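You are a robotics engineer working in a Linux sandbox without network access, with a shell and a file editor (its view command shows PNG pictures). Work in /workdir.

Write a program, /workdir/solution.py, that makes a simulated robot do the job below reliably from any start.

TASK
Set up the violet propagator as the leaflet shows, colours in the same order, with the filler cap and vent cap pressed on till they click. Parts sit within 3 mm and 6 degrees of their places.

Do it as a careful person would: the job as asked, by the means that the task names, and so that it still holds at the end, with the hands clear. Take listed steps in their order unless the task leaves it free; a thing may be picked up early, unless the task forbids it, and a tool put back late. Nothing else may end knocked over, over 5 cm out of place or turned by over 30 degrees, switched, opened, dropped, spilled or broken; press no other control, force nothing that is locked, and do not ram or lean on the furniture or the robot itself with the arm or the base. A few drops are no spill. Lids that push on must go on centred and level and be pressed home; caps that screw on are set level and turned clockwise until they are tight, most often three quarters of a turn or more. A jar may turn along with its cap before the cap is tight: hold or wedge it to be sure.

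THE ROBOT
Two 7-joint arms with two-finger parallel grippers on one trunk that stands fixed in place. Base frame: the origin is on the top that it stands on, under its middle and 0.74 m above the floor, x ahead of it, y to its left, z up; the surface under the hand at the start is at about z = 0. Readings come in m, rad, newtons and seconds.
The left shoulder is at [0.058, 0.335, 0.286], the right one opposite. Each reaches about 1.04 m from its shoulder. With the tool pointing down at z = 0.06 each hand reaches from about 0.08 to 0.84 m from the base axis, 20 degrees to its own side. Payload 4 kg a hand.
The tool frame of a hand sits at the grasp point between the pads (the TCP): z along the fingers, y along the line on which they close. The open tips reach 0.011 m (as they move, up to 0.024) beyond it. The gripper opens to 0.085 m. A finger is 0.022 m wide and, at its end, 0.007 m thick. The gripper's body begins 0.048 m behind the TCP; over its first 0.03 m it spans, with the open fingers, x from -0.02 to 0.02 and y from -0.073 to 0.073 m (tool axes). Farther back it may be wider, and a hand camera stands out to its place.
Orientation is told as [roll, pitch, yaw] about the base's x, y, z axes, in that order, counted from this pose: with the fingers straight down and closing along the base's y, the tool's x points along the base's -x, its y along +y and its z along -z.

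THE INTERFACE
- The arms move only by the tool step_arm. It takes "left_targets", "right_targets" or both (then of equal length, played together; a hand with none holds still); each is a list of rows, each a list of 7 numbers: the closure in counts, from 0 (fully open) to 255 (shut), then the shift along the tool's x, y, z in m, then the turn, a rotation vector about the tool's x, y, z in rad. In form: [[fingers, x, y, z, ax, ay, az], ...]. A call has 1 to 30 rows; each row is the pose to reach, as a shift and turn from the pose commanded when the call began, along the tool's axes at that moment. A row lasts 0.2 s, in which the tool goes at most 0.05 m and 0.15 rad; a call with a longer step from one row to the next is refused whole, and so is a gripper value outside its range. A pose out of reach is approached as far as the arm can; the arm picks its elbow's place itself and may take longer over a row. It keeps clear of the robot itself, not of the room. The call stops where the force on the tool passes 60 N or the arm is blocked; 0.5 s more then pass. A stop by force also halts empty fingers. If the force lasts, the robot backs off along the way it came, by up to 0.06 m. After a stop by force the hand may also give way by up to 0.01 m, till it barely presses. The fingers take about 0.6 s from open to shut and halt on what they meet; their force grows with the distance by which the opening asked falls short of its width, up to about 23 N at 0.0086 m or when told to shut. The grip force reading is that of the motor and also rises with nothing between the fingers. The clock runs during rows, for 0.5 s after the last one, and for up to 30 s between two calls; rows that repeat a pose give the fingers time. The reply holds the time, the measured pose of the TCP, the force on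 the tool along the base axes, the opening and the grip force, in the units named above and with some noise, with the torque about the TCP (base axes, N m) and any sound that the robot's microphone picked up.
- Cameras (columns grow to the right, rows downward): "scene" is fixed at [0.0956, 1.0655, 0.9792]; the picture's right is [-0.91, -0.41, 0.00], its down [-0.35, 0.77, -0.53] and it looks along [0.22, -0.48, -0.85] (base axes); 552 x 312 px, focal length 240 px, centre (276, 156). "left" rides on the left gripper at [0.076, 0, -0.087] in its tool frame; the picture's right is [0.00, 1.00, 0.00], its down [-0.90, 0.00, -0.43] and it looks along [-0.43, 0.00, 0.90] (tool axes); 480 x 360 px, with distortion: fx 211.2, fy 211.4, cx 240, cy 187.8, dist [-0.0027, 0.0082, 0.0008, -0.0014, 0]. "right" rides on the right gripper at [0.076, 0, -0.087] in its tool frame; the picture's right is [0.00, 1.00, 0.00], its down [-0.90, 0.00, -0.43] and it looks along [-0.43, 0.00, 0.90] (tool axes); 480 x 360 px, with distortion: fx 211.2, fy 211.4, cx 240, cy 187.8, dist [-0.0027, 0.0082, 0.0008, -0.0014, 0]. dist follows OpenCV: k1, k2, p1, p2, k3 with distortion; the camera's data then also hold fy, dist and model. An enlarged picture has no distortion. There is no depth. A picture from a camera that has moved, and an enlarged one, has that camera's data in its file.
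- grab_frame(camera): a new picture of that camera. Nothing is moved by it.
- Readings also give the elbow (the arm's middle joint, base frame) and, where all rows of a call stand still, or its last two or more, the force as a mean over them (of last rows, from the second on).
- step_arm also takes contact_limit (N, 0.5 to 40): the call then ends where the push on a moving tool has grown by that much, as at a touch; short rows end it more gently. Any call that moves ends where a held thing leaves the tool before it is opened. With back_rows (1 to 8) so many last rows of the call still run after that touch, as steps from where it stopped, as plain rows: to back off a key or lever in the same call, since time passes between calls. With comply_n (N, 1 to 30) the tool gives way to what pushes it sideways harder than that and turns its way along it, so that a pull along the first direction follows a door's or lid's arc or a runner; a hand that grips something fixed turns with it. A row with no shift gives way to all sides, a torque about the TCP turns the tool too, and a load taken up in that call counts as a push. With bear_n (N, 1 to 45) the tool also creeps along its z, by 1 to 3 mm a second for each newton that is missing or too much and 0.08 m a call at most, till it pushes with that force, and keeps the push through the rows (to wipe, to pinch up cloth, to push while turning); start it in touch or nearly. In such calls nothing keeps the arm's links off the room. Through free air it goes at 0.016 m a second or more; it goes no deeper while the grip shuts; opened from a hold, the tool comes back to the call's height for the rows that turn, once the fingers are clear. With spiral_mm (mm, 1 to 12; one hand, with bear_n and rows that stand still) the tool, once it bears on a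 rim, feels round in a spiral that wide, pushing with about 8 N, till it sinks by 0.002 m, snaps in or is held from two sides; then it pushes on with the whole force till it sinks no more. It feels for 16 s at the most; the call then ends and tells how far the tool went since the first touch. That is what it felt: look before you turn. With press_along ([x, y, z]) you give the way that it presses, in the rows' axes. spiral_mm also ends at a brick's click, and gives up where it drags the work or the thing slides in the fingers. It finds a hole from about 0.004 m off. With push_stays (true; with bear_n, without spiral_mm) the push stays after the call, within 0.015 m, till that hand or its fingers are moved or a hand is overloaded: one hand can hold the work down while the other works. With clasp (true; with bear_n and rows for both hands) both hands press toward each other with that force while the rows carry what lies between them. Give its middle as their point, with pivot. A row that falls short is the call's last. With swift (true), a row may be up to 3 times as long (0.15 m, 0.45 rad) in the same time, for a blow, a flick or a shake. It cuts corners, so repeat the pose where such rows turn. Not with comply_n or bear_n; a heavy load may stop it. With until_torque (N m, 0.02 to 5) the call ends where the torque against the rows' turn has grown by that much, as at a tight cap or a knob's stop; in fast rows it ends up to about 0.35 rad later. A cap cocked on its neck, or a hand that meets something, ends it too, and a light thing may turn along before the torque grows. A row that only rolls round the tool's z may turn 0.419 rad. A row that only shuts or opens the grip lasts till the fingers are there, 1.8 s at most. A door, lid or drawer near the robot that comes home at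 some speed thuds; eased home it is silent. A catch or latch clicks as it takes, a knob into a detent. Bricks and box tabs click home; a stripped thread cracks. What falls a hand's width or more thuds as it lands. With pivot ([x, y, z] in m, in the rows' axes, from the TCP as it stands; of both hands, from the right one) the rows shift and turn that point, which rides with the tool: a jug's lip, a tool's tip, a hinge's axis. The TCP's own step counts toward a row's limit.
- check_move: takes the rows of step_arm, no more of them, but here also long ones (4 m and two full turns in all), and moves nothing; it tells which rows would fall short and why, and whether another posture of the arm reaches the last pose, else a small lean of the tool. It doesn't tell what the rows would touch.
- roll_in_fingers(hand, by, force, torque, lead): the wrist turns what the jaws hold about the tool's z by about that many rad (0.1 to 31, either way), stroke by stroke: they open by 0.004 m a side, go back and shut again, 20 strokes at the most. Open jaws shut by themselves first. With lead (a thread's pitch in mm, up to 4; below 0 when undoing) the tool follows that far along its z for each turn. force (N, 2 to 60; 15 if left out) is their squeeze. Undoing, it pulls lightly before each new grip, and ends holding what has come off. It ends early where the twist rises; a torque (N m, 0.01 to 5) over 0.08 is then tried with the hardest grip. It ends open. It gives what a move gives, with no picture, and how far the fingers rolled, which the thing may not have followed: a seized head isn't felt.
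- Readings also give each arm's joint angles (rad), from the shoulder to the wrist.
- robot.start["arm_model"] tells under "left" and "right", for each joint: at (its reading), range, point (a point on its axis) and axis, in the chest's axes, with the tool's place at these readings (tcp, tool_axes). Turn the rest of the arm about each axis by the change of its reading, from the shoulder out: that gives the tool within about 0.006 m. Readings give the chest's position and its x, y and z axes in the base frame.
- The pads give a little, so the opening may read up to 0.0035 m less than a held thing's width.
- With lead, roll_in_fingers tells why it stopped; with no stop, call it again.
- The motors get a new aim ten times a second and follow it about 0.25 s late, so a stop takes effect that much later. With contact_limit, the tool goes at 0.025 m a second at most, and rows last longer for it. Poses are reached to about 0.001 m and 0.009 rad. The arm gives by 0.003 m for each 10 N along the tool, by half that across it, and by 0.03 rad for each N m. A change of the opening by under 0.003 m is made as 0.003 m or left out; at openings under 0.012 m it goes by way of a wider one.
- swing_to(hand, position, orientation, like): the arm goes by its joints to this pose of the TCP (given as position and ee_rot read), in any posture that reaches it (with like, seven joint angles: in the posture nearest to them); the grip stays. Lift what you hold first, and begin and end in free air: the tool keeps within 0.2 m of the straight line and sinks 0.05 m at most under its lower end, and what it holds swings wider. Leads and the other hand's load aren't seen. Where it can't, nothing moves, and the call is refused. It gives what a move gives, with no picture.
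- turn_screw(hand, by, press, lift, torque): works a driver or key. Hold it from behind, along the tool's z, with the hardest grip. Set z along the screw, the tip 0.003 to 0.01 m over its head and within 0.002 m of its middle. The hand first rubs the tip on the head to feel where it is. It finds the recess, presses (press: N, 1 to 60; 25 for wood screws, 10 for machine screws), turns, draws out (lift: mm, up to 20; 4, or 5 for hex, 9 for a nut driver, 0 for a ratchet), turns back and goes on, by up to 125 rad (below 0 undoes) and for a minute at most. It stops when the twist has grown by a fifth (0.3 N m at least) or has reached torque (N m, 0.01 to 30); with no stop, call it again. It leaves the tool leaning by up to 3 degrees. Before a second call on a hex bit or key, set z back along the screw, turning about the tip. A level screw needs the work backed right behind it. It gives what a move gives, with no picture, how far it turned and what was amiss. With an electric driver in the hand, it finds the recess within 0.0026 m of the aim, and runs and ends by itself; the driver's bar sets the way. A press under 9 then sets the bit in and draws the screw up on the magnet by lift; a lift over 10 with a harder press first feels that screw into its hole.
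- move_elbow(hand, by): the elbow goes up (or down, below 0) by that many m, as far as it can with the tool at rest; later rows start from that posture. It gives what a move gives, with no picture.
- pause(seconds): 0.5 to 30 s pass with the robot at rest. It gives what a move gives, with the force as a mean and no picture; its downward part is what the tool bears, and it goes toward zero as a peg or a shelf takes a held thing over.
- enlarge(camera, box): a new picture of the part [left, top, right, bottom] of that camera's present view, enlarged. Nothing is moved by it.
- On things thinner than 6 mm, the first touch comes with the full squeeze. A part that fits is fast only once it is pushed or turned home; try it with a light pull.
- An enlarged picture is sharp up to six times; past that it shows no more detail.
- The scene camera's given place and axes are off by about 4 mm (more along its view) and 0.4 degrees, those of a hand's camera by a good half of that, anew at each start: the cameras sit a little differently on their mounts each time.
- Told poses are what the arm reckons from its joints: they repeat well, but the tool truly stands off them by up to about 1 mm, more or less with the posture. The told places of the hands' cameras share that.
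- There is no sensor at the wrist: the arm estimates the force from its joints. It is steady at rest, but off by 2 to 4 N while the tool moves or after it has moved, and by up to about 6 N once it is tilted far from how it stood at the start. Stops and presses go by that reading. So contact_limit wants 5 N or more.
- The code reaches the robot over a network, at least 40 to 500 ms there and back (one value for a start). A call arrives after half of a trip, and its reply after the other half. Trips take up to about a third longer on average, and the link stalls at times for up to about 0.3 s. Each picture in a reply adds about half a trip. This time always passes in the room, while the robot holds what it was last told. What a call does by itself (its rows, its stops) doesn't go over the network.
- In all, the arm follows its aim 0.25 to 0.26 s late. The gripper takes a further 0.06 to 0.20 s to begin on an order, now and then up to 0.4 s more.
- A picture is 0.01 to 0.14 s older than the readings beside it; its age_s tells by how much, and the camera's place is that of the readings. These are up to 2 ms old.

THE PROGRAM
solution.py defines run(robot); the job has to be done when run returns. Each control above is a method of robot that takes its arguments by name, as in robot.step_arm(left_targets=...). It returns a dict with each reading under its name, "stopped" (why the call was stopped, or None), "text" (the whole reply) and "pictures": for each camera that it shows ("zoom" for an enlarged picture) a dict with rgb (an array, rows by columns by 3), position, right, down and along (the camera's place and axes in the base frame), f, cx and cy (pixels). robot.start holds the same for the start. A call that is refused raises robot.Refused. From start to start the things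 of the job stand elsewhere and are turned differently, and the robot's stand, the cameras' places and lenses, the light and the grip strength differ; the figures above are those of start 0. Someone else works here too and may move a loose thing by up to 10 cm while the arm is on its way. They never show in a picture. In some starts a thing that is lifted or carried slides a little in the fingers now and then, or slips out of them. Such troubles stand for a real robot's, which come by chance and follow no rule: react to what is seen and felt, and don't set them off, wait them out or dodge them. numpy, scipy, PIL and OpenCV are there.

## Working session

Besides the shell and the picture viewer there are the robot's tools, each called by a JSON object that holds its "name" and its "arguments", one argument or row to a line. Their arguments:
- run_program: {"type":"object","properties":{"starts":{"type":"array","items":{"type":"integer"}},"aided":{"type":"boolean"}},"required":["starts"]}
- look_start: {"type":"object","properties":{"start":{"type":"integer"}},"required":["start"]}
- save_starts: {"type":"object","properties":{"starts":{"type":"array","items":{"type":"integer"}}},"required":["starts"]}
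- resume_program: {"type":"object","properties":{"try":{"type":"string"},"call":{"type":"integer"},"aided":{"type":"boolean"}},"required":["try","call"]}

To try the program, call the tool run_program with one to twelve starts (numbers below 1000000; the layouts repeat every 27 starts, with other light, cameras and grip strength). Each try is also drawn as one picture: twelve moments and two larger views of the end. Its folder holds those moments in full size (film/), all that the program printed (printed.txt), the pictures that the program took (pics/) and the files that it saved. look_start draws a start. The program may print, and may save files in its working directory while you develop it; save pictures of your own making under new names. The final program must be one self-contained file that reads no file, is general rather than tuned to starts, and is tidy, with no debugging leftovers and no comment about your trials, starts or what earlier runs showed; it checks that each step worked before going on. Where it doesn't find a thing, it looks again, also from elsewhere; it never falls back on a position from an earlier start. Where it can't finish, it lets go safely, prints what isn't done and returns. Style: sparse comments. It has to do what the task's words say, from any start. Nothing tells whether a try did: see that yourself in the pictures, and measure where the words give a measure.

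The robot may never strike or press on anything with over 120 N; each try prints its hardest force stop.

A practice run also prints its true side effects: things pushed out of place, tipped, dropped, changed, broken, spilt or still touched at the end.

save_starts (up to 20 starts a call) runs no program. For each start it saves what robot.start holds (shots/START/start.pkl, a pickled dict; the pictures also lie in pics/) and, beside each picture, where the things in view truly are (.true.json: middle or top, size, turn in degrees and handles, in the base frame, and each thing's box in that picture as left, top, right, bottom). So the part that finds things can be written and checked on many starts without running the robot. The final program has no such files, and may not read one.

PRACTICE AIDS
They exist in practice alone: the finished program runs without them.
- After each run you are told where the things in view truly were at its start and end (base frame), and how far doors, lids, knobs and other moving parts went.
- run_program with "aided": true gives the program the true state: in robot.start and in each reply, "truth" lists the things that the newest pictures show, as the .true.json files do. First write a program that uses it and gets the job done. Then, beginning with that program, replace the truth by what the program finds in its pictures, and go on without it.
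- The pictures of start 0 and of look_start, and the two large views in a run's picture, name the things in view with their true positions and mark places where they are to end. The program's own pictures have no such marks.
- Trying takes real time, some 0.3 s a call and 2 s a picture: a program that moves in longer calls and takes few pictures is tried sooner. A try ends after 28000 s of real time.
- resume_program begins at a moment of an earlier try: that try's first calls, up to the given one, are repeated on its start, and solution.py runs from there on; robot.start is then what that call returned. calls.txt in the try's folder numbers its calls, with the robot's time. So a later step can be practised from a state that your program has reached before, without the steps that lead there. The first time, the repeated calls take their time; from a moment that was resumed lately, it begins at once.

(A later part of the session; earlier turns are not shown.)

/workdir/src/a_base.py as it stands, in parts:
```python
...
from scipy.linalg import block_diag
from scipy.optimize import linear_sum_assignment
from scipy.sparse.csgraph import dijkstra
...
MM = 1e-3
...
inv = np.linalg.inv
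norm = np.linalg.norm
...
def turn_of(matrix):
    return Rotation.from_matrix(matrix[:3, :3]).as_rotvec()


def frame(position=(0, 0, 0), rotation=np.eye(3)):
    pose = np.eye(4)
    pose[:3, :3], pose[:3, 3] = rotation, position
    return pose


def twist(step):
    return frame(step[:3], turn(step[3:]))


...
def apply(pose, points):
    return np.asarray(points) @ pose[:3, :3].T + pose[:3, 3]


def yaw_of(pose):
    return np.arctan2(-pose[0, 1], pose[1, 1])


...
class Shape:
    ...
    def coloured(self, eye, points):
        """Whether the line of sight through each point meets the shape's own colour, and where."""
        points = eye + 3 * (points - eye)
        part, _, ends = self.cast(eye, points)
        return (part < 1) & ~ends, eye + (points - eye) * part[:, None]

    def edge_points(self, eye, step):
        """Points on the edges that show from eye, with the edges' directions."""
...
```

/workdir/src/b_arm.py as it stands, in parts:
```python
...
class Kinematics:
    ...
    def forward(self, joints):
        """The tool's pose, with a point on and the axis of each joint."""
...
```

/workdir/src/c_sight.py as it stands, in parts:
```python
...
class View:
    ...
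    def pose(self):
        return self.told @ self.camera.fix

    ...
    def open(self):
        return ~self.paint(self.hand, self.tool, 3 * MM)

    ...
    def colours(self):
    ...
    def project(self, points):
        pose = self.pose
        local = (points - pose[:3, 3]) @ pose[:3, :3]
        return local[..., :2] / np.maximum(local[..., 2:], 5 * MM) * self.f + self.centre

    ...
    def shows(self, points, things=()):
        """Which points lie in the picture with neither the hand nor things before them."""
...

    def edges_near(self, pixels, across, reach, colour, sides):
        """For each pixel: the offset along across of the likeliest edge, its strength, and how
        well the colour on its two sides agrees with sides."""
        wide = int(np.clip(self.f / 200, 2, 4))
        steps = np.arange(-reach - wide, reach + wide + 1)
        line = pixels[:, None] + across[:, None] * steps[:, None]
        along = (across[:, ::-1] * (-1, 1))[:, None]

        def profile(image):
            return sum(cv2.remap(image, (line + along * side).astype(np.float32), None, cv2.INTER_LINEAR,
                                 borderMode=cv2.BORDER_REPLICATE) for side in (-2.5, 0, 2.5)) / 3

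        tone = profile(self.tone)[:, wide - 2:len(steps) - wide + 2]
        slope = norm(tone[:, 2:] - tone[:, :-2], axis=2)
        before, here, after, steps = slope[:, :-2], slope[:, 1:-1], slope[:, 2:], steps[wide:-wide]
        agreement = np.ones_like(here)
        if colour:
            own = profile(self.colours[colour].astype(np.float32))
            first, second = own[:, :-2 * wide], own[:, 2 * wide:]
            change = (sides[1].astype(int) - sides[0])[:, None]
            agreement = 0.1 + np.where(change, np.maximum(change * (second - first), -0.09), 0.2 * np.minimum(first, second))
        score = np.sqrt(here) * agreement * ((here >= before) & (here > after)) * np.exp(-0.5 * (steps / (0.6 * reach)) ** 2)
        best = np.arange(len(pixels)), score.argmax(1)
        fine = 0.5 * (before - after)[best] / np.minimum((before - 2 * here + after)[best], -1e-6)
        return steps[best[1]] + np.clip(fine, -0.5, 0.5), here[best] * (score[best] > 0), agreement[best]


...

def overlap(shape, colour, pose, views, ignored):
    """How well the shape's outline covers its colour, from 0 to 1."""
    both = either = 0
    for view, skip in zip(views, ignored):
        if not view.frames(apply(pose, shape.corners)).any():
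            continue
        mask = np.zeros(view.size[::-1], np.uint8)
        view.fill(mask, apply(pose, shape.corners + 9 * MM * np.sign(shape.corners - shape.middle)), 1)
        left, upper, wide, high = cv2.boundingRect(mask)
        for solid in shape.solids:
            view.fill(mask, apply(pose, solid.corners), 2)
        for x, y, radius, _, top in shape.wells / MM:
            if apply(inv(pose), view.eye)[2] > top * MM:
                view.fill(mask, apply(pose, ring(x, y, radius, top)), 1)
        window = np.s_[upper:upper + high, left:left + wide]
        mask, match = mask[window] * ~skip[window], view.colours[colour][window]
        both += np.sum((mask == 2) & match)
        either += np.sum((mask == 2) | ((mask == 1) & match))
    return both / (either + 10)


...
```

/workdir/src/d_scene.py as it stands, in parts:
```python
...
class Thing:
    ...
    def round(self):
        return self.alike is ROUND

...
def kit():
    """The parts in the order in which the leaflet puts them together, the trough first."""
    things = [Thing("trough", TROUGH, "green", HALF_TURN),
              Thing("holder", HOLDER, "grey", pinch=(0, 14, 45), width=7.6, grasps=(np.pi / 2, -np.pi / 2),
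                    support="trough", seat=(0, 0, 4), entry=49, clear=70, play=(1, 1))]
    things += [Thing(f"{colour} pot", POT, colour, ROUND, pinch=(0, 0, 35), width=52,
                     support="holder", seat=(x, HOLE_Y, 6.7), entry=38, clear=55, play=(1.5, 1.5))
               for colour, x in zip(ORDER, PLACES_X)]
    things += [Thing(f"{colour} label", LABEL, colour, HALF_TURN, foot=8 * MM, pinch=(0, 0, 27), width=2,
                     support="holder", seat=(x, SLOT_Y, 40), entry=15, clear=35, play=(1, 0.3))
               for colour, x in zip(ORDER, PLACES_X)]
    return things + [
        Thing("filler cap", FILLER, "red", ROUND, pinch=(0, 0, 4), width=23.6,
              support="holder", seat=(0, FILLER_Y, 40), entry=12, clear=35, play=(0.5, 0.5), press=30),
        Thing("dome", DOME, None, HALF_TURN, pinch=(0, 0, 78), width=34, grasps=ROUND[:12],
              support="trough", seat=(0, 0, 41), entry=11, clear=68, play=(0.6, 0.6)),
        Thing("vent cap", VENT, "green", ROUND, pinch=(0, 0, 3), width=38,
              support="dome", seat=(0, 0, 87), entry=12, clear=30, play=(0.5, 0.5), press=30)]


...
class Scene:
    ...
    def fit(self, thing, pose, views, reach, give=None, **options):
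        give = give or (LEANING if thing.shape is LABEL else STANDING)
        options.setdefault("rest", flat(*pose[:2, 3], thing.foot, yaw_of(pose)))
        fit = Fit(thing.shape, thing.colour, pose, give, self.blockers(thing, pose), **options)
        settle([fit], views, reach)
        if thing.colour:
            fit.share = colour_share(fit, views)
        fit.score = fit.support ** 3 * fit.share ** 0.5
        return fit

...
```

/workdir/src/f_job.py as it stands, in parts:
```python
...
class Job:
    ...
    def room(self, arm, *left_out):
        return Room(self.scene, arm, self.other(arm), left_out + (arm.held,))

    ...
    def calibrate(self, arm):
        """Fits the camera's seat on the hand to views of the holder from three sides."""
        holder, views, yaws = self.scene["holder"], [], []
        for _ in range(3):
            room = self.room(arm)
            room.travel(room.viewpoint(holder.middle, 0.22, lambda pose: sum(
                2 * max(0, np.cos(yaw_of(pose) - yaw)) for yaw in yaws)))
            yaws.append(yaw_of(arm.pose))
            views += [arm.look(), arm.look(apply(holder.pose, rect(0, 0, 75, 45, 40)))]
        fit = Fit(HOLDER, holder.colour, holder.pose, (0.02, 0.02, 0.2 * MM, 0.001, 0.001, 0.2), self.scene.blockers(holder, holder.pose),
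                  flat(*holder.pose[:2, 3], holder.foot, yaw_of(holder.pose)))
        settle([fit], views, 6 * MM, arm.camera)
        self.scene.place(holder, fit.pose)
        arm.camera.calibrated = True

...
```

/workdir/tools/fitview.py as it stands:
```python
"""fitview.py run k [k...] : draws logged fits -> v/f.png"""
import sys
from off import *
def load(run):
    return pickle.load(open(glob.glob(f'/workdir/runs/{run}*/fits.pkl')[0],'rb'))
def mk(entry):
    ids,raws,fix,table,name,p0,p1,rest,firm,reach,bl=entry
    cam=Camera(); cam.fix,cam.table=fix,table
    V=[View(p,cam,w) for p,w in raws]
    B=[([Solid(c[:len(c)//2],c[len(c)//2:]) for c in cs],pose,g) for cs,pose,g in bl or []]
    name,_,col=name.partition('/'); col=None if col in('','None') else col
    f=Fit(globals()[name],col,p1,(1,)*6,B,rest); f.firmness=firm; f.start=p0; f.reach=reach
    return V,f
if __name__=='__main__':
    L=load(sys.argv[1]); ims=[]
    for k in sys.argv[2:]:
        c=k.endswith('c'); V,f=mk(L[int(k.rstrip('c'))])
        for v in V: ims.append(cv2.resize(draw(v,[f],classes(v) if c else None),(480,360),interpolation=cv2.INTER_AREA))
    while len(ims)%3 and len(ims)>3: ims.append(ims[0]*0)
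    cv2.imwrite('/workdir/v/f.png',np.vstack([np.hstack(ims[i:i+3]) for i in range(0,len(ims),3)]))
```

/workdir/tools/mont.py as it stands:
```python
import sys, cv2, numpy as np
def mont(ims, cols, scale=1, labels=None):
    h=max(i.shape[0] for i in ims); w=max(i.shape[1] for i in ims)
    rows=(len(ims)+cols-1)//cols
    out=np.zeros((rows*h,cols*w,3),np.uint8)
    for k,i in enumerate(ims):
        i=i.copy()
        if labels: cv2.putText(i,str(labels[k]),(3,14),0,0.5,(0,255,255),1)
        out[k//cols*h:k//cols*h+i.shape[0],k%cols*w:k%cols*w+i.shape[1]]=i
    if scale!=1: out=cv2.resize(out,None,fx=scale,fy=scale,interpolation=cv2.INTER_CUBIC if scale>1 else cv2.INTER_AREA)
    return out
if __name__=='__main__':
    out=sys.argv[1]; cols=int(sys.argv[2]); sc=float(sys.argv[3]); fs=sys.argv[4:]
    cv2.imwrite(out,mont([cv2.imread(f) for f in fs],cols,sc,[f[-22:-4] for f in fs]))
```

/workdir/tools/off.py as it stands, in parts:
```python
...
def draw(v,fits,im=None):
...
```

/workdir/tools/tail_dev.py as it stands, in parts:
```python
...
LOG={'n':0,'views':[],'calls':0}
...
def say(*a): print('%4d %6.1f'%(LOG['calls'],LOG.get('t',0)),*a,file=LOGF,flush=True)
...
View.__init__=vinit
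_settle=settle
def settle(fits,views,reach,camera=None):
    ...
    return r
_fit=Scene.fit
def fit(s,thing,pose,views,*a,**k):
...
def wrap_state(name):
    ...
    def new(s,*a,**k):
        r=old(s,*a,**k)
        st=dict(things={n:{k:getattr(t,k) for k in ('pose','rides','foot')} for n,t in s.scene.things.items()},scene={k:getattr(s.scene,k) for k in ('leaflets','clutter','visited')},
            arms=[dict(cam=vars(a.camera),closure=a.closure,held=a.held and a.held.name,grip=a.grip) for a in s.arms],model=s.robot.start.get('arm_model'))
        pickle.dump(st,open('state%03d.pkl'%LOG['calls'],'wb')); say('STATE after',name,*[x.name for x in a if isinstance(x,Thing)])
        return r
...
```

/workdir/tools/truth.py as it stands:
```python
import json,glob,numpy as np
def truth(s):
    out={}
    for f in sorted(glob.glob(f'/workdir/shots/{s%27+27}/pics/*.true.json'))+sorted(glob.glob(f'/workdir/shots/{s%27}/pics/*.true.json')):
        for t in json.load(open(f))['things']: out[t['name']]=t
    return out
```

{"name": "run_program", "arguments": {
  "starts": [1,2,3,4]
}}

```text
start 1: the program ran to its end; ended at 125 s after 68 calls; force stops 0; side effects: none; picture: runs/016_start1/film.png
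truly, at the start (base frame, m): water trough middle [0.444, 0.39, 0.024], turned -89.0 degrees; pot holder middle [0.417, 0.658, 0.034], turned -179.0 degrees; pink pot middle [0.174, 0.441, 0.037], turned 70.0 degrees; pink plant label middle [0.401, 0.104, 0.03], turned -58.0 degrees; blue pot middle [0.27, 0.04, 0.037], turned 159.0 degrees; blue plant label middle [0.359, 0.172, 0.03], turned -58.0 degrees; yellow pot middle [0.237, 0.146, 0.037], turned -20.0 degrees; yellow plant label middle [0.422, 0.07, 0.03], turned -58.0 degrees; purple pot middle [0.283, 0.227, 0.037], turned 18.0 degrees; purple plant label middle [0.379, 0.137, 0.03], turned -58.0 degrees; clear dome middle [0.274, 0.796, 0.048], turned -176.0 degrees; filler cap middle [0.308, 0.518, 0.008], turned 129.0 degrees; vent cap middle [0.326, 0.358, 0.007], turned 165.0 degrees; label stand middle [0.39, 0.121, 0.011], turned -58.0 degrees; hanger hook middle [0.395, -0.185, 0.071], turned -90.0 degrees; propagator leaflet middle [0.624, 0.334, 0.133], turned -90.0 degrees
truly, at the end (base frame, m): water trough middle [0.444, 0.39, 0.024], turned -89.0 degrees; pot holder middle [0.445, 0.39, 0.038], turned 91.0 degrees; pink pot middle [0.174, 0.441, 0.037], turned 70.0 degrees; pink plant label middle [0.401, 0.104, 0.03], turned -58.0 degrees; blue pot middle [0.27, 0.04, 0.037], turned 159.0 degrees; blue plant label middle [0.359, 0.172, 0.03], turned -58.0 degrees; yellow pot middle [0.237, 0.146, 0.037], turned -20.0 degrees; yellow plant label middle [0.422, 0.07, 0.03], turned -58.0 degrees; purple pot middle [0.283, 0.227, 0.037], turned 18.0 degrees; purple plant label middle [0.379, 0.137, 0.03], turned -58.0 degrees; clear dome middle [0.274, 0.796, 0.048], turned -176.0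 degrees; filler cap middle [0.308, 0.518, 0.008], turned 129.0 degrees; vent cap middle [0.326, 0.358, 0.007], turned 165.0 degrees; propagator leaflet middle [0.624, 0.334, 0.133], turned -90.0 degrees; label stand middle [0.39, 0.121, 0.011], turned -58.0 degrees; hanger hook middle [0.395, -0.185, 0.071], turned -90.0 degrees
f.set_in(self.take(thing), thing)
                ~~~~~~~~~^^^^^^^
  File "solution.py", line 1412, in new
    r=old(s,*a,**k)
  File "solution.py", line 1241, in take
    raise Trouble(f"no arm can bring the {thing.name} to its place")
<run_path>.Trouble: no arm can bring the pink pot to its place

start 2: the program ran to its end; ended at 510 s after 264 calls; force stops 0; side effects: none; picture: runs/016_start2/film.png
truly, at the start (base frame, m): water trough middle [0.436, 0.361, 0.024], turned -88.0 degrees; pot holder middle [0.349, 0.603, 0.034], turned -2.0 degrees; pink pot middle [0.32, 0.235, 0.037], turned 95.0 degrees; pink plant label middle [0.403, 0.023, 0.03], turned -73.0 degrees; blue pot middle [0.251, 0.105, 0.037], turned 22.0 degrees; blue plant label middle [0.38, 0.1, 0.03], turned -73.0 degrees; yellow pot middle [0.177, 0.367, 0.037], turned 140.0 degrees; yellow plant label middle [0.414, -0.015, 0.03], turned -73.0 degrees; purple pot middle [0.241, 0.191, 0.037], turned -176.0 degrees; purple plant label middle [0.39, 0.061, 0.03], turned -73.0 degrees; clear dome middle [0.512, 0.772, 0.048], turned 167.0 degrees; filler cap middle [0.151, 0.255, 0.008], turned 77.0 degrees; vent cap middle [0.272, 0.322, 0.007], turned -1.0 degrees; propagator leaflet middle [0.636, 0.406, 0.133], turned -91.0 degrees; label stand middle [0.397, 0.042, 0.011], turned -73.0 degrees; hanger hook middle [0.395,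 -0.185, 0.071], turned -90.0 degrees
truly, at the end (base frame, m): water trough middle [0.436, 0.361, 0.024], turned -88.0 degrees; pot holder middle [0.435, 0.361, 0.038], turned 92.0 degrees; pink pot middle [0.425, 0.242, 0.048], turned -112.0 degrees; pink plant label middle [0.476, 0.245, 0.066], turned -88.0 degrees; blue pot middle [0.423, 0.314, 0.048], turned -98.0 degrees; blue plant label middle [0.474, 0.315, 0.066], turned -87.0 degrees; yellow pot middle [0.419, 0.409, 0.048], turned -110.0 degrees; purple pot middle [0.416, 0.479, 0.048], turned -120.0 degrees; purple plant label middle [0.467, 0.481, 0.066], turned -88.0 degrees; clear dome middle [0.512, 0.772, 0.048], turned 167.0 degrees; filler cap middle [0.151, 0.255, 0.008], turned 77.0 degrees; vent cap middle [0.272, 0.322, 0.007], turned -1.0 degrees; propagator leaflet middle [0.636, 0.406, 0.133], turned -91.0 degrees; hanger hook middle [0.395, -0.185, 0.071], turned -90.0 degrees
set_in(self.take(thing), thing)
                ~~~~~~~~~^^^^^^^
  File "solution.py", line 1412, in new
    r=old(s,*a,**k)
  File "solution.py", line 1241, in take
    raise Trouble(f"no arm can bring the {thing.name} to its place")
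<run_path>.Trouble: no arm can bring the filler cap to its place

start 3: the program ran to its end; ended at 119 s after 67 calls; force stops 0; side effects: none; picture: runs/016_start3/film.png
truly, at the start (base frame, m): water trough middle [0.448, 0.532, 0.024], turned -92.0 degrees; pot holder middle [0.311, 0.779, 0.034], turned 3.0 degrees; pink pot middle [0.298, 0.362, 0.037], turned 122.0 degrees; pink plant label middle [0.466, 0.242, 0.03], turned -101.0 degrees; blue pot middle [0.148, 0.501, 0.037], turned -107.0 degrees; blue plant label middle [0.481, 0.32, 0.03], turned -101.0 degrees; yellow pot middle [0.316, 0.229, 0.037], turned -28.0 degrees; yellow plant label middle [0.458, 0.202, 0.03], turned -101.0 degrees; purple pot middle [0.17, 0.311, 0.037], turned 47.0 degrees; purple plant label middle [0.472, 0.281, 0.03], turned -101.0 degrees; clear dome middle [0.312, 0.973, 0.048], turned 170.0 degrees; filler cap middle [0.176, 0.608, 0.008], turned 5.0 degrees; vent cap middle [0.342, 0.597, 0.007], turned -96.0 degrees; propagator leaflet middle [0.643, 0.558, 0.133], turned -90.0 degrees; hanger hook middle [0.395, 0.015, 0.071], turned -90.0 degrees; hook block middle [0.395, 0.015, 0.01], turned -90.0 degrees
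truly, at the end (base frame, m): water trough middle [0.448, 0.532, 0.024], turned -92.0 degrees; pot holder middle [0.452, 0.531, 0.056], turned 89.0 degrees; pink pot middle [0.298, 0.362, 0.037], turned 122.0 degrees; pink plant label middle [0.466, 0.242, 0.03], turned -101.0 degrees; blue pot middle [0.148, 0.501, 0.037], turned -107.0 degrees; blue plant label middle [0.481, 0.32, 0.03], turned -101.0 degrees; yellow pot middle [0.316, 0.229, 0.037], turned -28.0 degrees; yellow plant label middle [0.458, 0.202, 0.03], turned -101.0 degrees; purple pot middle [0.17, 0.311, 0.037], turned 47.0 degrees; purple plant label middle [0.472, 0.281, 0.03], turned -101.0 degrees; clear dome middle [0.312, 0.973, 0.048], turned 170.0 degrees; filler cap middle [0.176, 0.608, 0.008], turned 5.0 degrees; vent cap middle [0.342, 0.597, 0.007], turned -96.0 degrees; propagator leaflet middle [0.643, 0.558, 0.133], turned -90.0 degrees; label stand middle [0.469, 0.261, 0.011], turned -101.0 degrees; nectar dish middle [0.35, -0.37, 0.048], turned -90.0 degrees
f.set_in(self.take(thing), thing)
                ~~~~~~~~~^^^^^^^
  File "solution.py", line 1412, in new
    r=old(s,*a,**k)
  File "solution.py", line 1241, in take
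    raise Trouble(f"no arm can bring the {thing.name} to its place")
<run_path>.Trouble: no arm can bring the pink pot to its place

start 4: the program ran to its end; ended at 53 s after 29 calls; force stops 0; side effects: none; picture: runs/016_start4/film.png
truly, at the start (base frame, m): water trough middle [0.307, 0.647, 0.024], turned -90.0 degrees; pot holder middle [0.222, 0.92, 0.034], turned 3.0 degrees; pink pot middle [0.154, 0.376, 0.037], turned 88.0 degrees; pink plant label middle [0.332, 0.296, 0.03], turned -81.0 degrees; blue pot middle [0.468, 0.323, 0.037], turned -23.0 degrees; blue plant label middle [0.32, 0.375, 0.03], turned -81.0 degrees; yellow pot middle [0.146, 0.653, 0.037], turned -4.0 degrees; yellow plant label middle [0.338, 0.256, 0.03], turned -81.0 degrees; purple pot middle [0.202, 0.289, 0.037], turned -63.0 degrees; purple plant label middle [0.325, 0.335, 0.03], turned -81.0 degrees; clear dome middle [0.17, 1.086, 0.048], turned 167.0 degrees; filler cap middle [0.192, 0.819, 0.008], turned 47.0 degrees; vent cap middle [0.01, 0.656, 0.007], turned 63.0 degrees; propagator leaflet middle [0.486, 0.614, 0.133], turned -89.0 degrees; hanger hook middle [0.295, 0.115, 0.071], turned -90.0 degrees; hook block middle [0.295, 0.115, 0.01], turned -90.0 degrees
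truly, at the end (base frame, m): water trough middle [0.307, 0.647, 0.024], turned -90.0 degrees; pot holder middle [0.222, 0.92, 0.034], turned 3.0 degrees; pink pot middle [0.154, 0.376, 0.037], turned 88.0 degrees; pink plant label middle [0.332, 0.296, 0.03], turned -81.0 degrees; blue pot middle [0.468, 0.323, 0.037], turned -23.0 degrees; blue plant label middle [0.32, 0.375, 0.03], turned -81.0 degrees; yellow pot middle [0.146, 0.653, 0.037], turned -4.0 degrees; yellow plant label middle [0.338, 0.256, 0.03], turned -81.0 degrees; purple pot middle [0.202, 0.289, 0.037], turned -63.0 degrees; purple plant label middle [0.325, 0.335, 0.03], turned -81.0 degrees; clear dome middle [0.17, 1.086, 0.048], turned 167.0 degrees; filler cap middle [0.192, 0.819, 0.008], turned 47.0 degrees; vent cap middle [0.01, 0.656, 0.007], turned 63.0 degrees; hanger hook middle [0.295, 0.115, 0.071], turned -90.0 degrees; ant moat middle [0.185, 0.115, 0.013], turned -90.0 degrees; hook block middle [0.295, 0.115, 0.01], turned -90.0 degrees
max(0, np.cos(yaw_of(pose) - yaw)) for yaw in yaws)))
        ^^^^^^^^^^^^^^^^^^^^^^^^^^^^^^^^^^^^^^^^^^^^^^^^^^^^^^^^
  File "solution.py", line 1081, in viewpoint
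    raise Trouble(f"the {self.arm.name} arm finds no place to look from")
<run_path>.Trouble: the left arm finds no place to look from
```

```bash
cd /workdir; cat > tools/state.py <<'P'
import sys
from off import *
class Fake:
    class Refused(Exception): pass
    def __init__(s,start): s.start=start
def load_job(run,n=None):
    d=glob.glob(f'/workdir/runs/{run}*')[0]; s=int(d.split('start')[-1])
    f=sorted(glob.glob(d+'/state*.pkl'))[-1] if n is None else d+'/state%03d.pkl'%n
    st=pickle.load(open(f,'rb'))
    start=pickle.load(open(f'/workdir/shots/{s if s<39 else s%27}/start.pkl','rb')); start['arm_model']=st['model'] or start['arm_model']
    job=Job(Fake(start))
    for n,x in st['things'].items(): vars(job.scene[n]).update(x)
    vars(job.scene).update(st['scene'])
    for a,x in zip(job.arms,st['arms']):
        vars(a.camera).update(x['cam']); a.closure=x['closure']; a.held=x['held'] and job.scene[x['held']]; a.grip=x['grip']
        if 'joints' in x: a.joints,a.width=x['joints'],x['width']; a.pose=a.kin.forward(a.joints)[0]
    return job
def map_of(job,arm=0):
    r=job.room(job.arms[arm]); h=r.heights[1][600:1700,700:2500]
    im=cv2.applyColorMap(np.clip(h*1.5,0,255).astype(np.uint8),cv2.COLORMAP_TURBO); im[h==0]=30
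    g=np.mgrid[0:1100:10,0:1800:10].reshape(2,-1).T; p=(g+(600,700))*MM+r.CORNER
    for u in g[(p@r.walls[:,:2].T+r.walls[:,2]).max(1)>0]: im[u[0]:u[0]+4,u[1]:u[1]+4]=140
    return cv2.resize(im[::-1,::-1],None,fx=.36,fy=.36,interpolation=cv2.INTER_AREA)
if __name__=='__main__':
    cv2.imwrite('/workdir/v/f.png',mont([map_of(load_job(r)) for r in sys.argv[1:]],2,1,sys.argv[1:]))
P
sed -i "s/grip=a.grip) for a in s.arms\]/grip=a.grip,joints=a.joints,width=a.width) for a in s.arms]/" tools/tail_dev.py
cd tools; python3 state.py 016_start1 016_start2 016_start3; cd ..; grep -v "^ *File\|^  *[~^]" runs/016_start3/log.txt | cut -c1-170 | head -18;  grep -v "^ *File\|^  *[~^]" runs/016_start4/log.txt | cut -c1-170 | head
```

```text
  39   80.8   calib [0.8,2.7,-2.2] [-3.,-6.,-1.4] sup 0.84
  41   84.9   fit#1 trough sup 0.64 col 0.87 at [449.5,531.4,0.1] 88.5 chg [-2.5,0.7,0.5][-0.1,0.1,0.9] 
  44   88.9 STATE after survey
  44   88.9 PLAN holder ('left', 'yaw -87', 'tilt 0') 0.1s
  51   97.7   fit#2 holder sup 0.86 col 0.99 at [311.,779.1,0.2] 3.1 chg [0.1,-0.2,0.][0.1,0.,0.1] 
  53  100.8     l step_arm {'contact_limit': 8} moved [0.6,-0.6,-33.5] z 68.7 F [0.8,0.3,1.] w 27.5 
  56  103.8   fit#3 holder sup 0.83 col 0.95 at [311.2,779.5,35.5] 3.1 chg [0.4,0.3,0.3][-0.2,0.1,0.1] 
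  56  103.8 STATE after take holder
  60  111.7   fit#4 trough sup 0.57 col 0.78 at [449.7,532.1,-0.1] 89.1 chg [0.6,-0.2,-0.2][-0.1,0.,0.6] 
  61  111.7   fit#5 holder sup 0.79 col 0.99 at [448.2,531.8,74.1] 88.2 chg [0.,0.3,0.][0.2,-0.,0.]  seat [-0.3,1.4,70.2][0.3,-0.3,-0.9]
  61  111.7   fit#6 trough sup 0.54 col 0.82 at [449.7,532.,-0.] 89.1 chg [-0.1,-0.,0.1][0.1,-0.,0.] 
  63  113.6   fit#7 holder sup 0.77 col 0.99 at [450.,531.8,55.5] 89.2 chg [-0.,0.,-0.][0.,-0.,0.]  seat [-0.1,-0.3,51.5][0.3,-0.,0.1]
  63  113.6   fit#8 trough sup 0.63 col 0.84 at [449.5,532.6,-0.] 89.1 chg [0.6,0.3,-0.][-0.,-0.,0.] 
  64  116.3     l step_arm {'contact_limit': 6} moved [0.3,-0.2,-23.8] z 99.8 F [2.5,1.8,1.9] w 8.4 TOUCH9
  67  119.1   fit#9 holder sup 0.48 col 0.91 at [456.2,532.7,3.5] 90.4 chg [0.3,-6.7,-0.5][-2.7,-0.5,1.4]  seat [0.3,-6.7,-0.5][-2.7,-0.5,1.4]
  67  119.1 STATE after set_in holder
  67  119.1 PLAN pink pot None 1.7s
  67  119.1 Traceback (most recent call last):
  29   52.9 Traceback (most recent call last):
    MAIN(job)
    if not RESUME: return job.run()
    self.survey()
    r=old(s,*a,**k)
    self.calibrate(arm)
    room.travel(room.viewpoint(holder.middle, 0.22, lambda pose: sum(
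        2 * max(0, np.cos(yaw_of(pose) - yaw)) for yaw in yaws)))
    raise Trouble(f"the {self.arm.name} arm finds no place to look from")
<run_path>.Trouble: the left arm finds no place to look from
```

View /workdir/v/f.png

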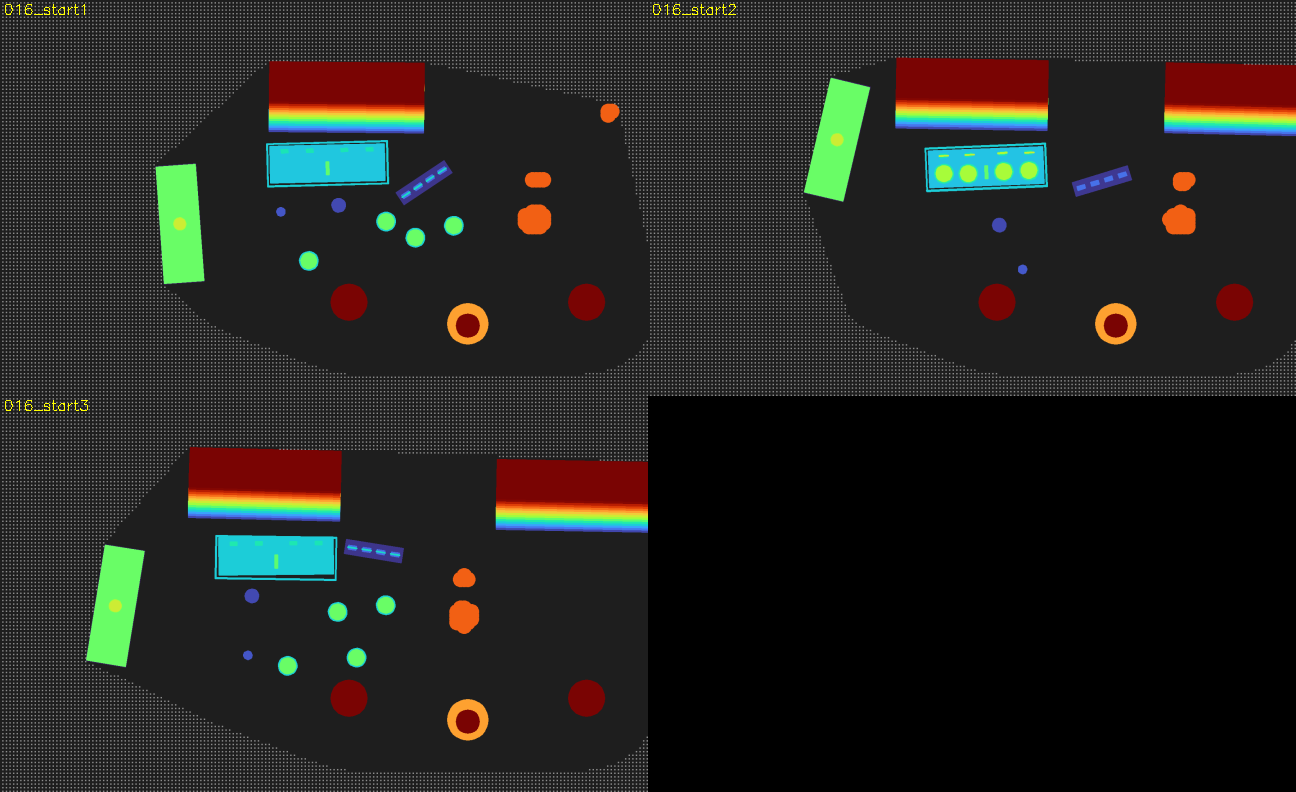

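```bash
cd /workdir/tools; python3 fitview.py 016_start3 1 4 8 1c 8c
```

```text
(no output)
```

View /workdir/v/f.png

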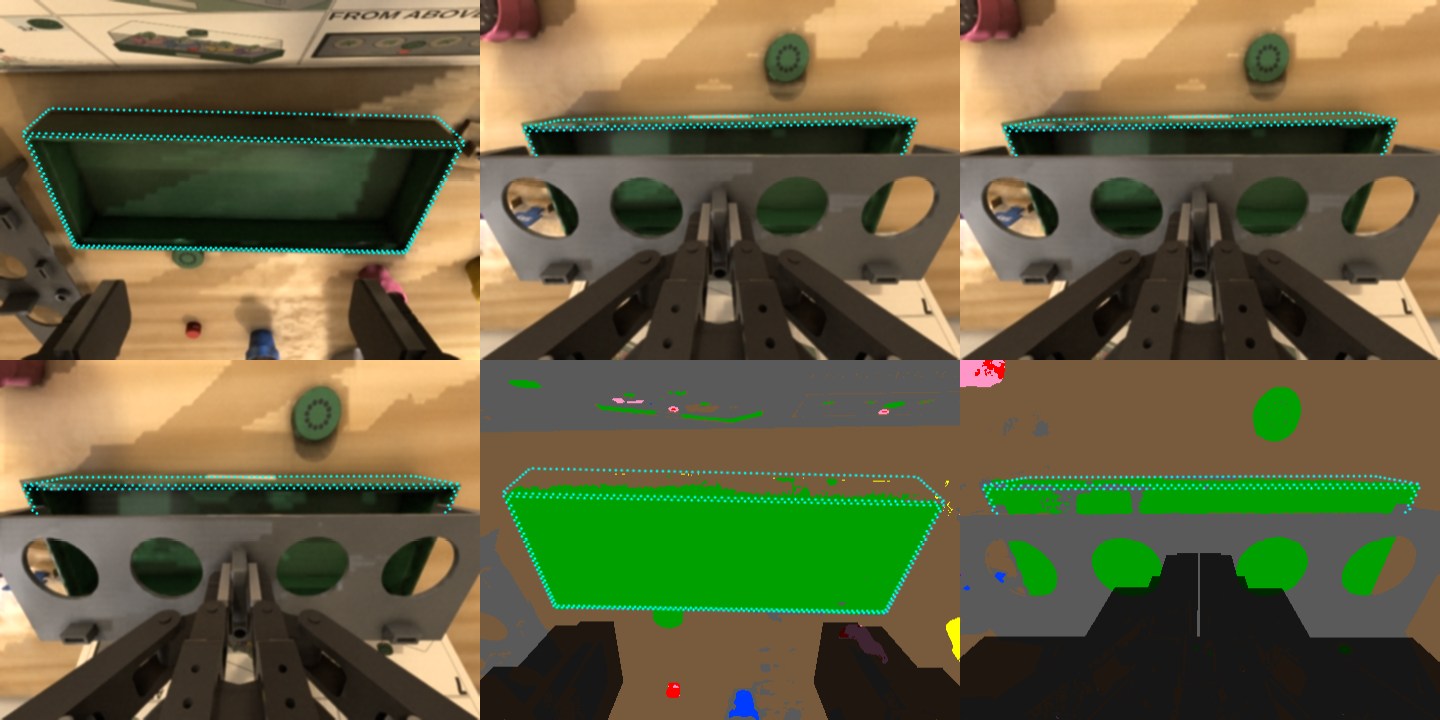

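```bash
cd /workdir; python3 - <<'P'
s=open('src/c_sight.py').read()
old=s[s.index('    def edges_near'):s.index('def overlap')]
new='''    def scan(self, image, pixels, across, steps):
        """The picture along short lines through the pixels."""
        line = pixels[:, None] + across[:, None] * steps[:, None]
        along = (across[:, ::-1] * (-1, 1))[:, None]
        return sum(cv2.remap(image, (line + along * side).astype(np.float32), None, cv2.INTER_LINEAR,
                             borderMode=cv2.BORDER_REPLICATE) for side in (-2.5, 0, 2.5)) / 3


# ---------------------------------------------------------------- fitting shapes

class Edges:
    """The edges in a picture that lie near points on a shape's own edges."""

    def __init__(self, fit, view, reach):
        eye, middle = apply(inv(fit.pose), view.eye), apply(fit.pose, fit.shape.middle)
        points, along = fit.shape.edge_points(eye, max(4 * norm(middle - view.eye) / view.f, 0.8 * MM))
        points, along = apply(fit.pose, points), along @ fit.pose[:3, :3].T
        shown = view.shows(points, fit.blockers)
        self.fit, self.view, self.points, self.count = fit, view, points[shown], shown.sum()
        if self.count < 6:
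            return
        local = apply(inv(view.pose), self.points)
        plane = np.cross(local, along[shown] @ view.pose[:3, :3])
        plane /= norm(plane[:, :2], axis=1)[:, None] + 1e-12
        self.normal, self.pixel = plane @ view.pose[:3, :3].T, local[:, 2] / view.f
        self.blur = np.maximum(0.5 * self.pixel, 0.15 * MM)
        self.by_shape = np.c_[self.normal, np.cross(self.points - middle, self.normal)]
        self.by_camera = -np.c_[plane, np.cross(local, plane)]
        self.span = max(2, int(np.ceil(reach / np.median(self.pixel))))
        self.steps, self.line = np.arange(-self.span, self.span + 1), (view.project(self.points), plane[:, :2])
        tone = view.scan(view.tone, *self.line, np.arange(-self.span - 2, self.span + 3))
        slope = norm(tone[:, 2:] - tone[:, :-2], axis=2)
        before, here, after = slope[:, :-2], slope[:, 1:-1], slope[:, 2:]
        self.peaks = here * ((here >= before) & (here > after))
        self.fine = np.clip(0.5 * (before - after) / np.minimum(before - 2 * here + after, -1e-6), -0.5, 0.5)

    def nearest(self):
        """For each point, the way to the likeliest edge and how clear that is."""
        liking = np.sqrt(self.peaks) * np.exp(-0.5 * (self.steps / (0.6 * self.span)) ** 2)
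        best = np.arange(self.count), liking.argmax(1)
        return (self.steps[best[1]] + self.fine[best]) * self.pixel, np.clip(2 * self.peaks[best] - 0.5, 0, 1)

    @cached_property
    def merit(self):
        """How much each step along each line looks like the edge that belongs there."""
        fit, view = self.fit, self.view
        merit = np.clip(self.peaks - 0.2, 0, 2) ** 0.7
        if fit.colour:
            eye, wide = apply(inv(fit.pose), view.eye), int(np.clip(view.f / 200, 2, 4))
            first, second = (fit.shape.coloured(eye, apply(inv(fit.pose), self.points + way * MM * self.normal))[0]
                             for way in (-0.5, 0.5))
            own = view.scan(view.colours[fit.colour].astype(np.float32), *self.line,
                            np.arange(-self.span - wide, self.span + wide + 1))
            change = (second.astype(int) - first)[:, None] * (own[:, 2 * wide:] - own[:, :-2 * wide])
            merit = merit * (1 + 0.8 * change)
        return merit.astype(np.float32)

    def merits(self, moves, slack):
        """The mean merit of the lines after each of the moves."""
        width = max(slack / np.median(self.pixel), 0.8)
        near = np.exp(-0.5 * (np.arange(-int(3 * width), int(3 * width) + 1) / width) ** 2)
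        every = slice(None, None, 1 + self.count // 300)
        spread = grey_dilation(np.log(self.merit[every] + 1e-6), structure=np.log(near)[None], mode="constant", cval=-20)
        spread = np.pad(np.exp(spread), ((0, 0), (1, 1)))
        steps = np.round(moves @ self.by_shape[every].T / self.pixel[every]).astype(int) + self.span + 1
        return spread[np.arange(len(spread)), np.clip(steps, 0, 2 * self.span + 2)].mean(1)


class Fit:
    """A shape's pose, moved till its edges lie on those in the pictures.

    give tells how far it may stray from rest, along and about the three axes.
    """

    def __init__(self, shape, colour, pose, give, blockers=(), rest=None, axes=np.eye(3)):
        self.shape, self.colour, self.pose, self.blockers = shape, colour, pose, list(blockers)
        self.rest = pose if rest is None else rest
        axes = np.kron(np.eye(2), axes)
        self.firmness = axes / np.array(give, float) ** 2 @ axes.T
        self.support, self.share, self.score = 0.0, 1.0, 0.0

    def strayed(self):
        middle = self.shape.middle
        return np.r_[apply(self.pose, middle) - apply(self.rest, middle), turn_of(self.pose @ inv(self.rest))]

    def move(self, step):
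        middle = frame(apply(self.pose, self.shape.middle))
        self.pose = middle @ twist(step) @ inv(middle) @ self.pose

    def edges(self, views, reach):
        return [edges for edges in (Edges(self, view, reach) for view in views) if edges.count >= 6]

    def explore(self, views, reach):
        """Tries many moves of up to reach at once, and makes the best."""
        found, dice = self.edges(views, 1.5 * reach), np.random.default_rng(0)
        if not found:
            return
        firmness = self.firmness + np.diag(np.repeat([1.6 / reach, 0.8 * self.shape.length / reach], 3) ** 2)
        root = np.linalg.cholesky(inv(firmness))
        weights = np.array([min(edges.count, 150) for edges in found])
        best = -np.linalg.solve(firmness, self.firmness @ self.strayed())[None]
        for spread in (1, 0.4, 0.2, 0.1, 0.05):
            moves = np.vstack([best, best[np.arange(2000) % len(best)] + spread * dice.normal(size=(2000, 6)) @ root.T])
            off = moves + self.strayed()
            merit = weights @ [edges.merits(moves, 0.25 * MM + 0.12 * spread * reach) for edges in found] / weights.sum()
            order = np.argsort(0.01 * np.sum(off @ self.firmness * off, 1) - merit)
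            best = moves[order[:int(60 * spread) + 5]]
        self.move(best[0])

    def refine(self, views, reaches, camera=None):
        """Draws the edges onto the nearest ones; with camera, its seat on the hand is fitted too."""
        seat = np.repeat([3 * MM, 0.006], 3) if camera else np.full(6, 1e-9)
        firmness = block_diag(self.firmness, np.diag(1 / seat ** 2))
        for reach in reaches:
            rows = [(*edges.nearest(), edges.blur, np.full(edges.count, min(1, 60 / edges.count)),
                     np.c_[edges.by_shape, edges.by_camera]) for edges in self.edges(views, reach)]
            if not rows:
                return
            misfit, weight, blur, share, slope = map(np.concatenate, zip(*rows))
            off = np.r_[self.strayed(), np.r_[camera.fix[:3, 3], turn_of(camera.fix)] if camera else np.zeros(6)]
            step, scale = np.zeros(12), np.maximum(reach / 2.5, 1.5 * blur)
            for _ in range(8):
                trust = weight * share / (1 + ((misfit - slope @ step) / scale) ** 2) ** 2 / blur ** 2
                step = np.linalg.solve(slope.T @ (slope * trust[:, None]) + firmness,
                                       slope.T @ (trust * misfit) - firmness @ off)
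            self.support = np.sum((np.abs(misfit - slope @ step) < 2.5 * blur) & (weight > 0.2)) / max(len(misfit), 20)
            self.move(step[:6])
            if camera:
                camera.fix = camera.fix @ twist(step[6:])

    def settle(self, views, reach):
        self.explore(views, reach)
        if reach > 3 * MM:
            self.explore(views, 2 * MM)
        self.refine(views, (0.9 * MM, 0.6 * MM, 0.6 * MM))


'''
s=s.replace(old,new)
open('src/c_sight.py','w').write(s)
s=open('src/a_base.py').read()
s=s.replace("from scipy.optimize","from scipy.ndimage import grey_dilation\nfrom scipy.optimize")
open('src/a_base.py','w').write(s)
s=open('src/d_scene.py').read()
s=s.replace("settle([fit], views, reach)","fit.settle(views, reach)").replace("pinch=(0, 0, 35), width=52","pinch=(0, 0, 37), width=52")
open('src/d_scene.py','w').write(s)
s=open('src/f_job.py').read()
s=s.replace("settle([fit], views, 6 * MM, arm.camera)","fit.refine(views, np.geomspace(6 * MM, 0.5 * MM, 8), arm.camera)")
open('src/f_job.py','w').write(s)
s=open('tools/tail_dev.py').read()
old=s[s.index('_settle=settle'):s.index('_fit=Scene.fit')]
new='''def keep(f,views,p,reach):
    LOG['views'].append(([v.id for v in views],[v.raw for v in views],views[0].camera.fix.copy(),views[0].camera.table,[k for k,x in globals().items() if x is f.shape][0]+'/'+str(f.colour),p,f.pose,f.rest,f.firmness,reach,f.blockers and [([x.corners for x in b[0]],b[1],b[2]) for b in f.blockers]))
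_settle,_refine=Fit.settle,Fit.refine
def settle(f,views,reach):
    p=f.pose; _settle(f,views,reach)
    if len(views)<8: keep(f,views,p,reach)
def refine(f,views,reaches,camera=None):
    p=f.pose; _refine(f,views,reaches,camera)
    if camera: keep(f,views,p,reaches[0]); say('  calib#%d'%(len(LOG['views'])-1),F(camera.fix[:3,3]/MM),F(turn_of(camera.fix)*1e3),'sup %.2f'%f.support)
Fit.settle,Fit.refine=settle,refine
'''
s=s.replace(old,new)
open('tools/tail_dev.py','w').write(s)
P
cat > tools/t_refit.py <<'P'
"""t_refit.py RUN [k..]: refit logged fits from perturbed starts; shows scatter"""
import sys,re,time
from fitview import *
run=sys.argv[1]; L=load(run); log=open(glob.glob(f'/workdir/runs/{run}*/log.txt')[0]).read()
names={int(k):n for k,n in re.findall(r'fit#(\d+) (.*?) sup',log)}
K={t.name:t for t in kit()}
ims=[]; rng=np.random.default_rng(1)
def F(a,k=1): return np.array2string(np.array(a)*1.0,precision=k,suppress_small=True,separator=',').replace(' ','')
ks=list(map(int,sys.argv[2:])); T=[]
for k in ks or names:
    V,f=mk(L[k]); old=f.pose; f.colour=K[names[k]].colour; res=[]
    for j in range(4):
        f.pose=f.start
        if j:
            a=rng.uniform(0,7); f.move(np.r_[.4*f.reach*np.cos(a),.4*f.reach*np.sin(a),0,0,0,rng.uniform(-.6,.6)*f.reach/f.shape.length])
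        t=time.time(); f.settle(V,f.reach); T.append(time.time()-t); res.append((f.support,f.pose))
    def d(a,b):
        if K[names[k]].round: p=np.array([[0,0,f.shape.low[2]],[0,0,f.shape.high[2]]])
        else:
            p=f.shape.edge_points(apply(inv(a),V[-1].eye),.004)[0]; m=V[-1].shows(apply(a,p),f.blockers); p=p[m] if m.any() else p
        return norm(apply(a,p)-apply(b,p),axis=1).max()/MM
    best=max(res,key=lambda r:r[0]); sc=[d(best[1],r[1]) for r in res]; f.pose=res[0][1]
    if ks or max(sc)>.8 or d(best[1],old)>1.5: print(k,names[k],'sup',F([r[0] for r in res],2),'scatter',F(sc),'vs old %.1f'%d(best[1],old),F(f.pose[:3,3]/MM),'%.1f'%np.degrees(yaw_of(f.pose)))
    if ks: ims.append(cv2.resize(draw(V[-1],[f]),(480,360),interpolation=cv2.INTER_AREA))
print('time %.2f'%np.mean(T))
if ks: cv2.imwrite('/workdir/v/f.png',mont(ims,3))
P
cd tools; python3 t_refit.py 016_start3; python3 t_refit.py 016_start2
```

```text
1 trough sup [0.68,0.67,0.67,0.68] scatter [0.,0.,0.,0.] vs old 3.1 [446.8,531.8,-0.] 88.4
4 trough sup [0.73,0.73,0.73,0.73] scatter [0.,0.,0.,0.] vs old 4.1 [448.,531.6,-0.] 88.3
time 0.10
29 yellow pot sup [0.7,0.78,0.7,0.71] scatter [1.4,0.,1.3,1.3] vs old 1.4 [419.2,406.3,65.5] 122.6
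31 yellow pot sup [0.82,0.82,0.82,0.82] scatter [0.,0.,0.,0.] vs old 3.0 [420.4,409.,52.4] 122.0
33 yellow pot sup [0.85,0.85,0.85,0.85] scatter [0.,0.,0.,0.] vs old 3.2 [418.6,410.,48.8] 122.2
44 pink label sup [0.79,0.79,0.88,0.79] scatter [0.4,2.6,0.,3.3] vs old 2.7 [403.,18.9,8.] 105.4
53 pink label sup [0.95,0.95,0.95,0.95] scatter [2.,0.,2.,0.1] vs old 2.9 [475.9,242.1,47.5] 91.7
56 holder sup [0.79,0.79,0.81,0.79] scatter [0.8,0.8,0.,0.8] vs old 0.0 [434.8,361.,4.4] 92.4
57 blue label sup [0.87,0.85,0.87,0.87] scatter [0.,0.9,0.,0.] vs old 0.1 [472.8,313.4,79.1] 92.7
58 holder sup [0.7,0.74,0.7,0.69] scatter [1.,0.,1.,1.] vs old 0.0 [434.7,360.9,4.4] 92.4
59 blue label sup [0.81,0.81,0.81,0.85] scatter [0.8,0.8,0.8,0.] vs old 0.9 [472.8,315.4,62.8] 92.4
61 blue label sup [0.9,0.81,0.91,0.91] scatter [0.,3.3,0.,0.1] vs old 0.2 [472.7,316.7,43.6] 92.9
66 holder sup [0.65,0.65,0.79,0.65] scatter [1.3,1.3,0.,1.3] vs old 1.3 [434.9,359.7,4.2] 92.4
68 holder sup [0.71,0.7,0.7,0.91] scatter [1.5,1.5,1.5,0.] vs old 1.5 [434.8,359.4,4.2] 92.4
69 yellow label sup [0.89,0.89,0.89,0.83] scatter [0.,0.,0.,1.5] vs old 0.0 [469.,408.5,60.2] 92.3
71 yellow label sup [0.93,0.93,0.93,0.9] scatter [1.4,1.4,0.,1.5] vs old 0.0 [469.3,405.4,47.6] 91.7
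72 purple label sup [0.91,0.91,0.75,0.91] scatter [0.,0.,5.2,0.] vs old 0.9 [390.6,56.9,8.] 106.9
73 purple label sup [0.86,0.81,0.81,0.81] scatter [0.,1.2,1.2,1.2] vs old 2.9 [389.4,56.1,43.2] 106.7
83 purple label sup [0.98,0.99,0.99,0.96] scatter [0.1,0.,0.,1.9] vs old 0.0 [466.7,477.5,46.6] 92.0
time 0.07
```

```bash
cd /workdir/tools; python3 t_refit.py 016_start2 29 44 58 66 68 72 >/dev/null
```

```text
(no output)
```

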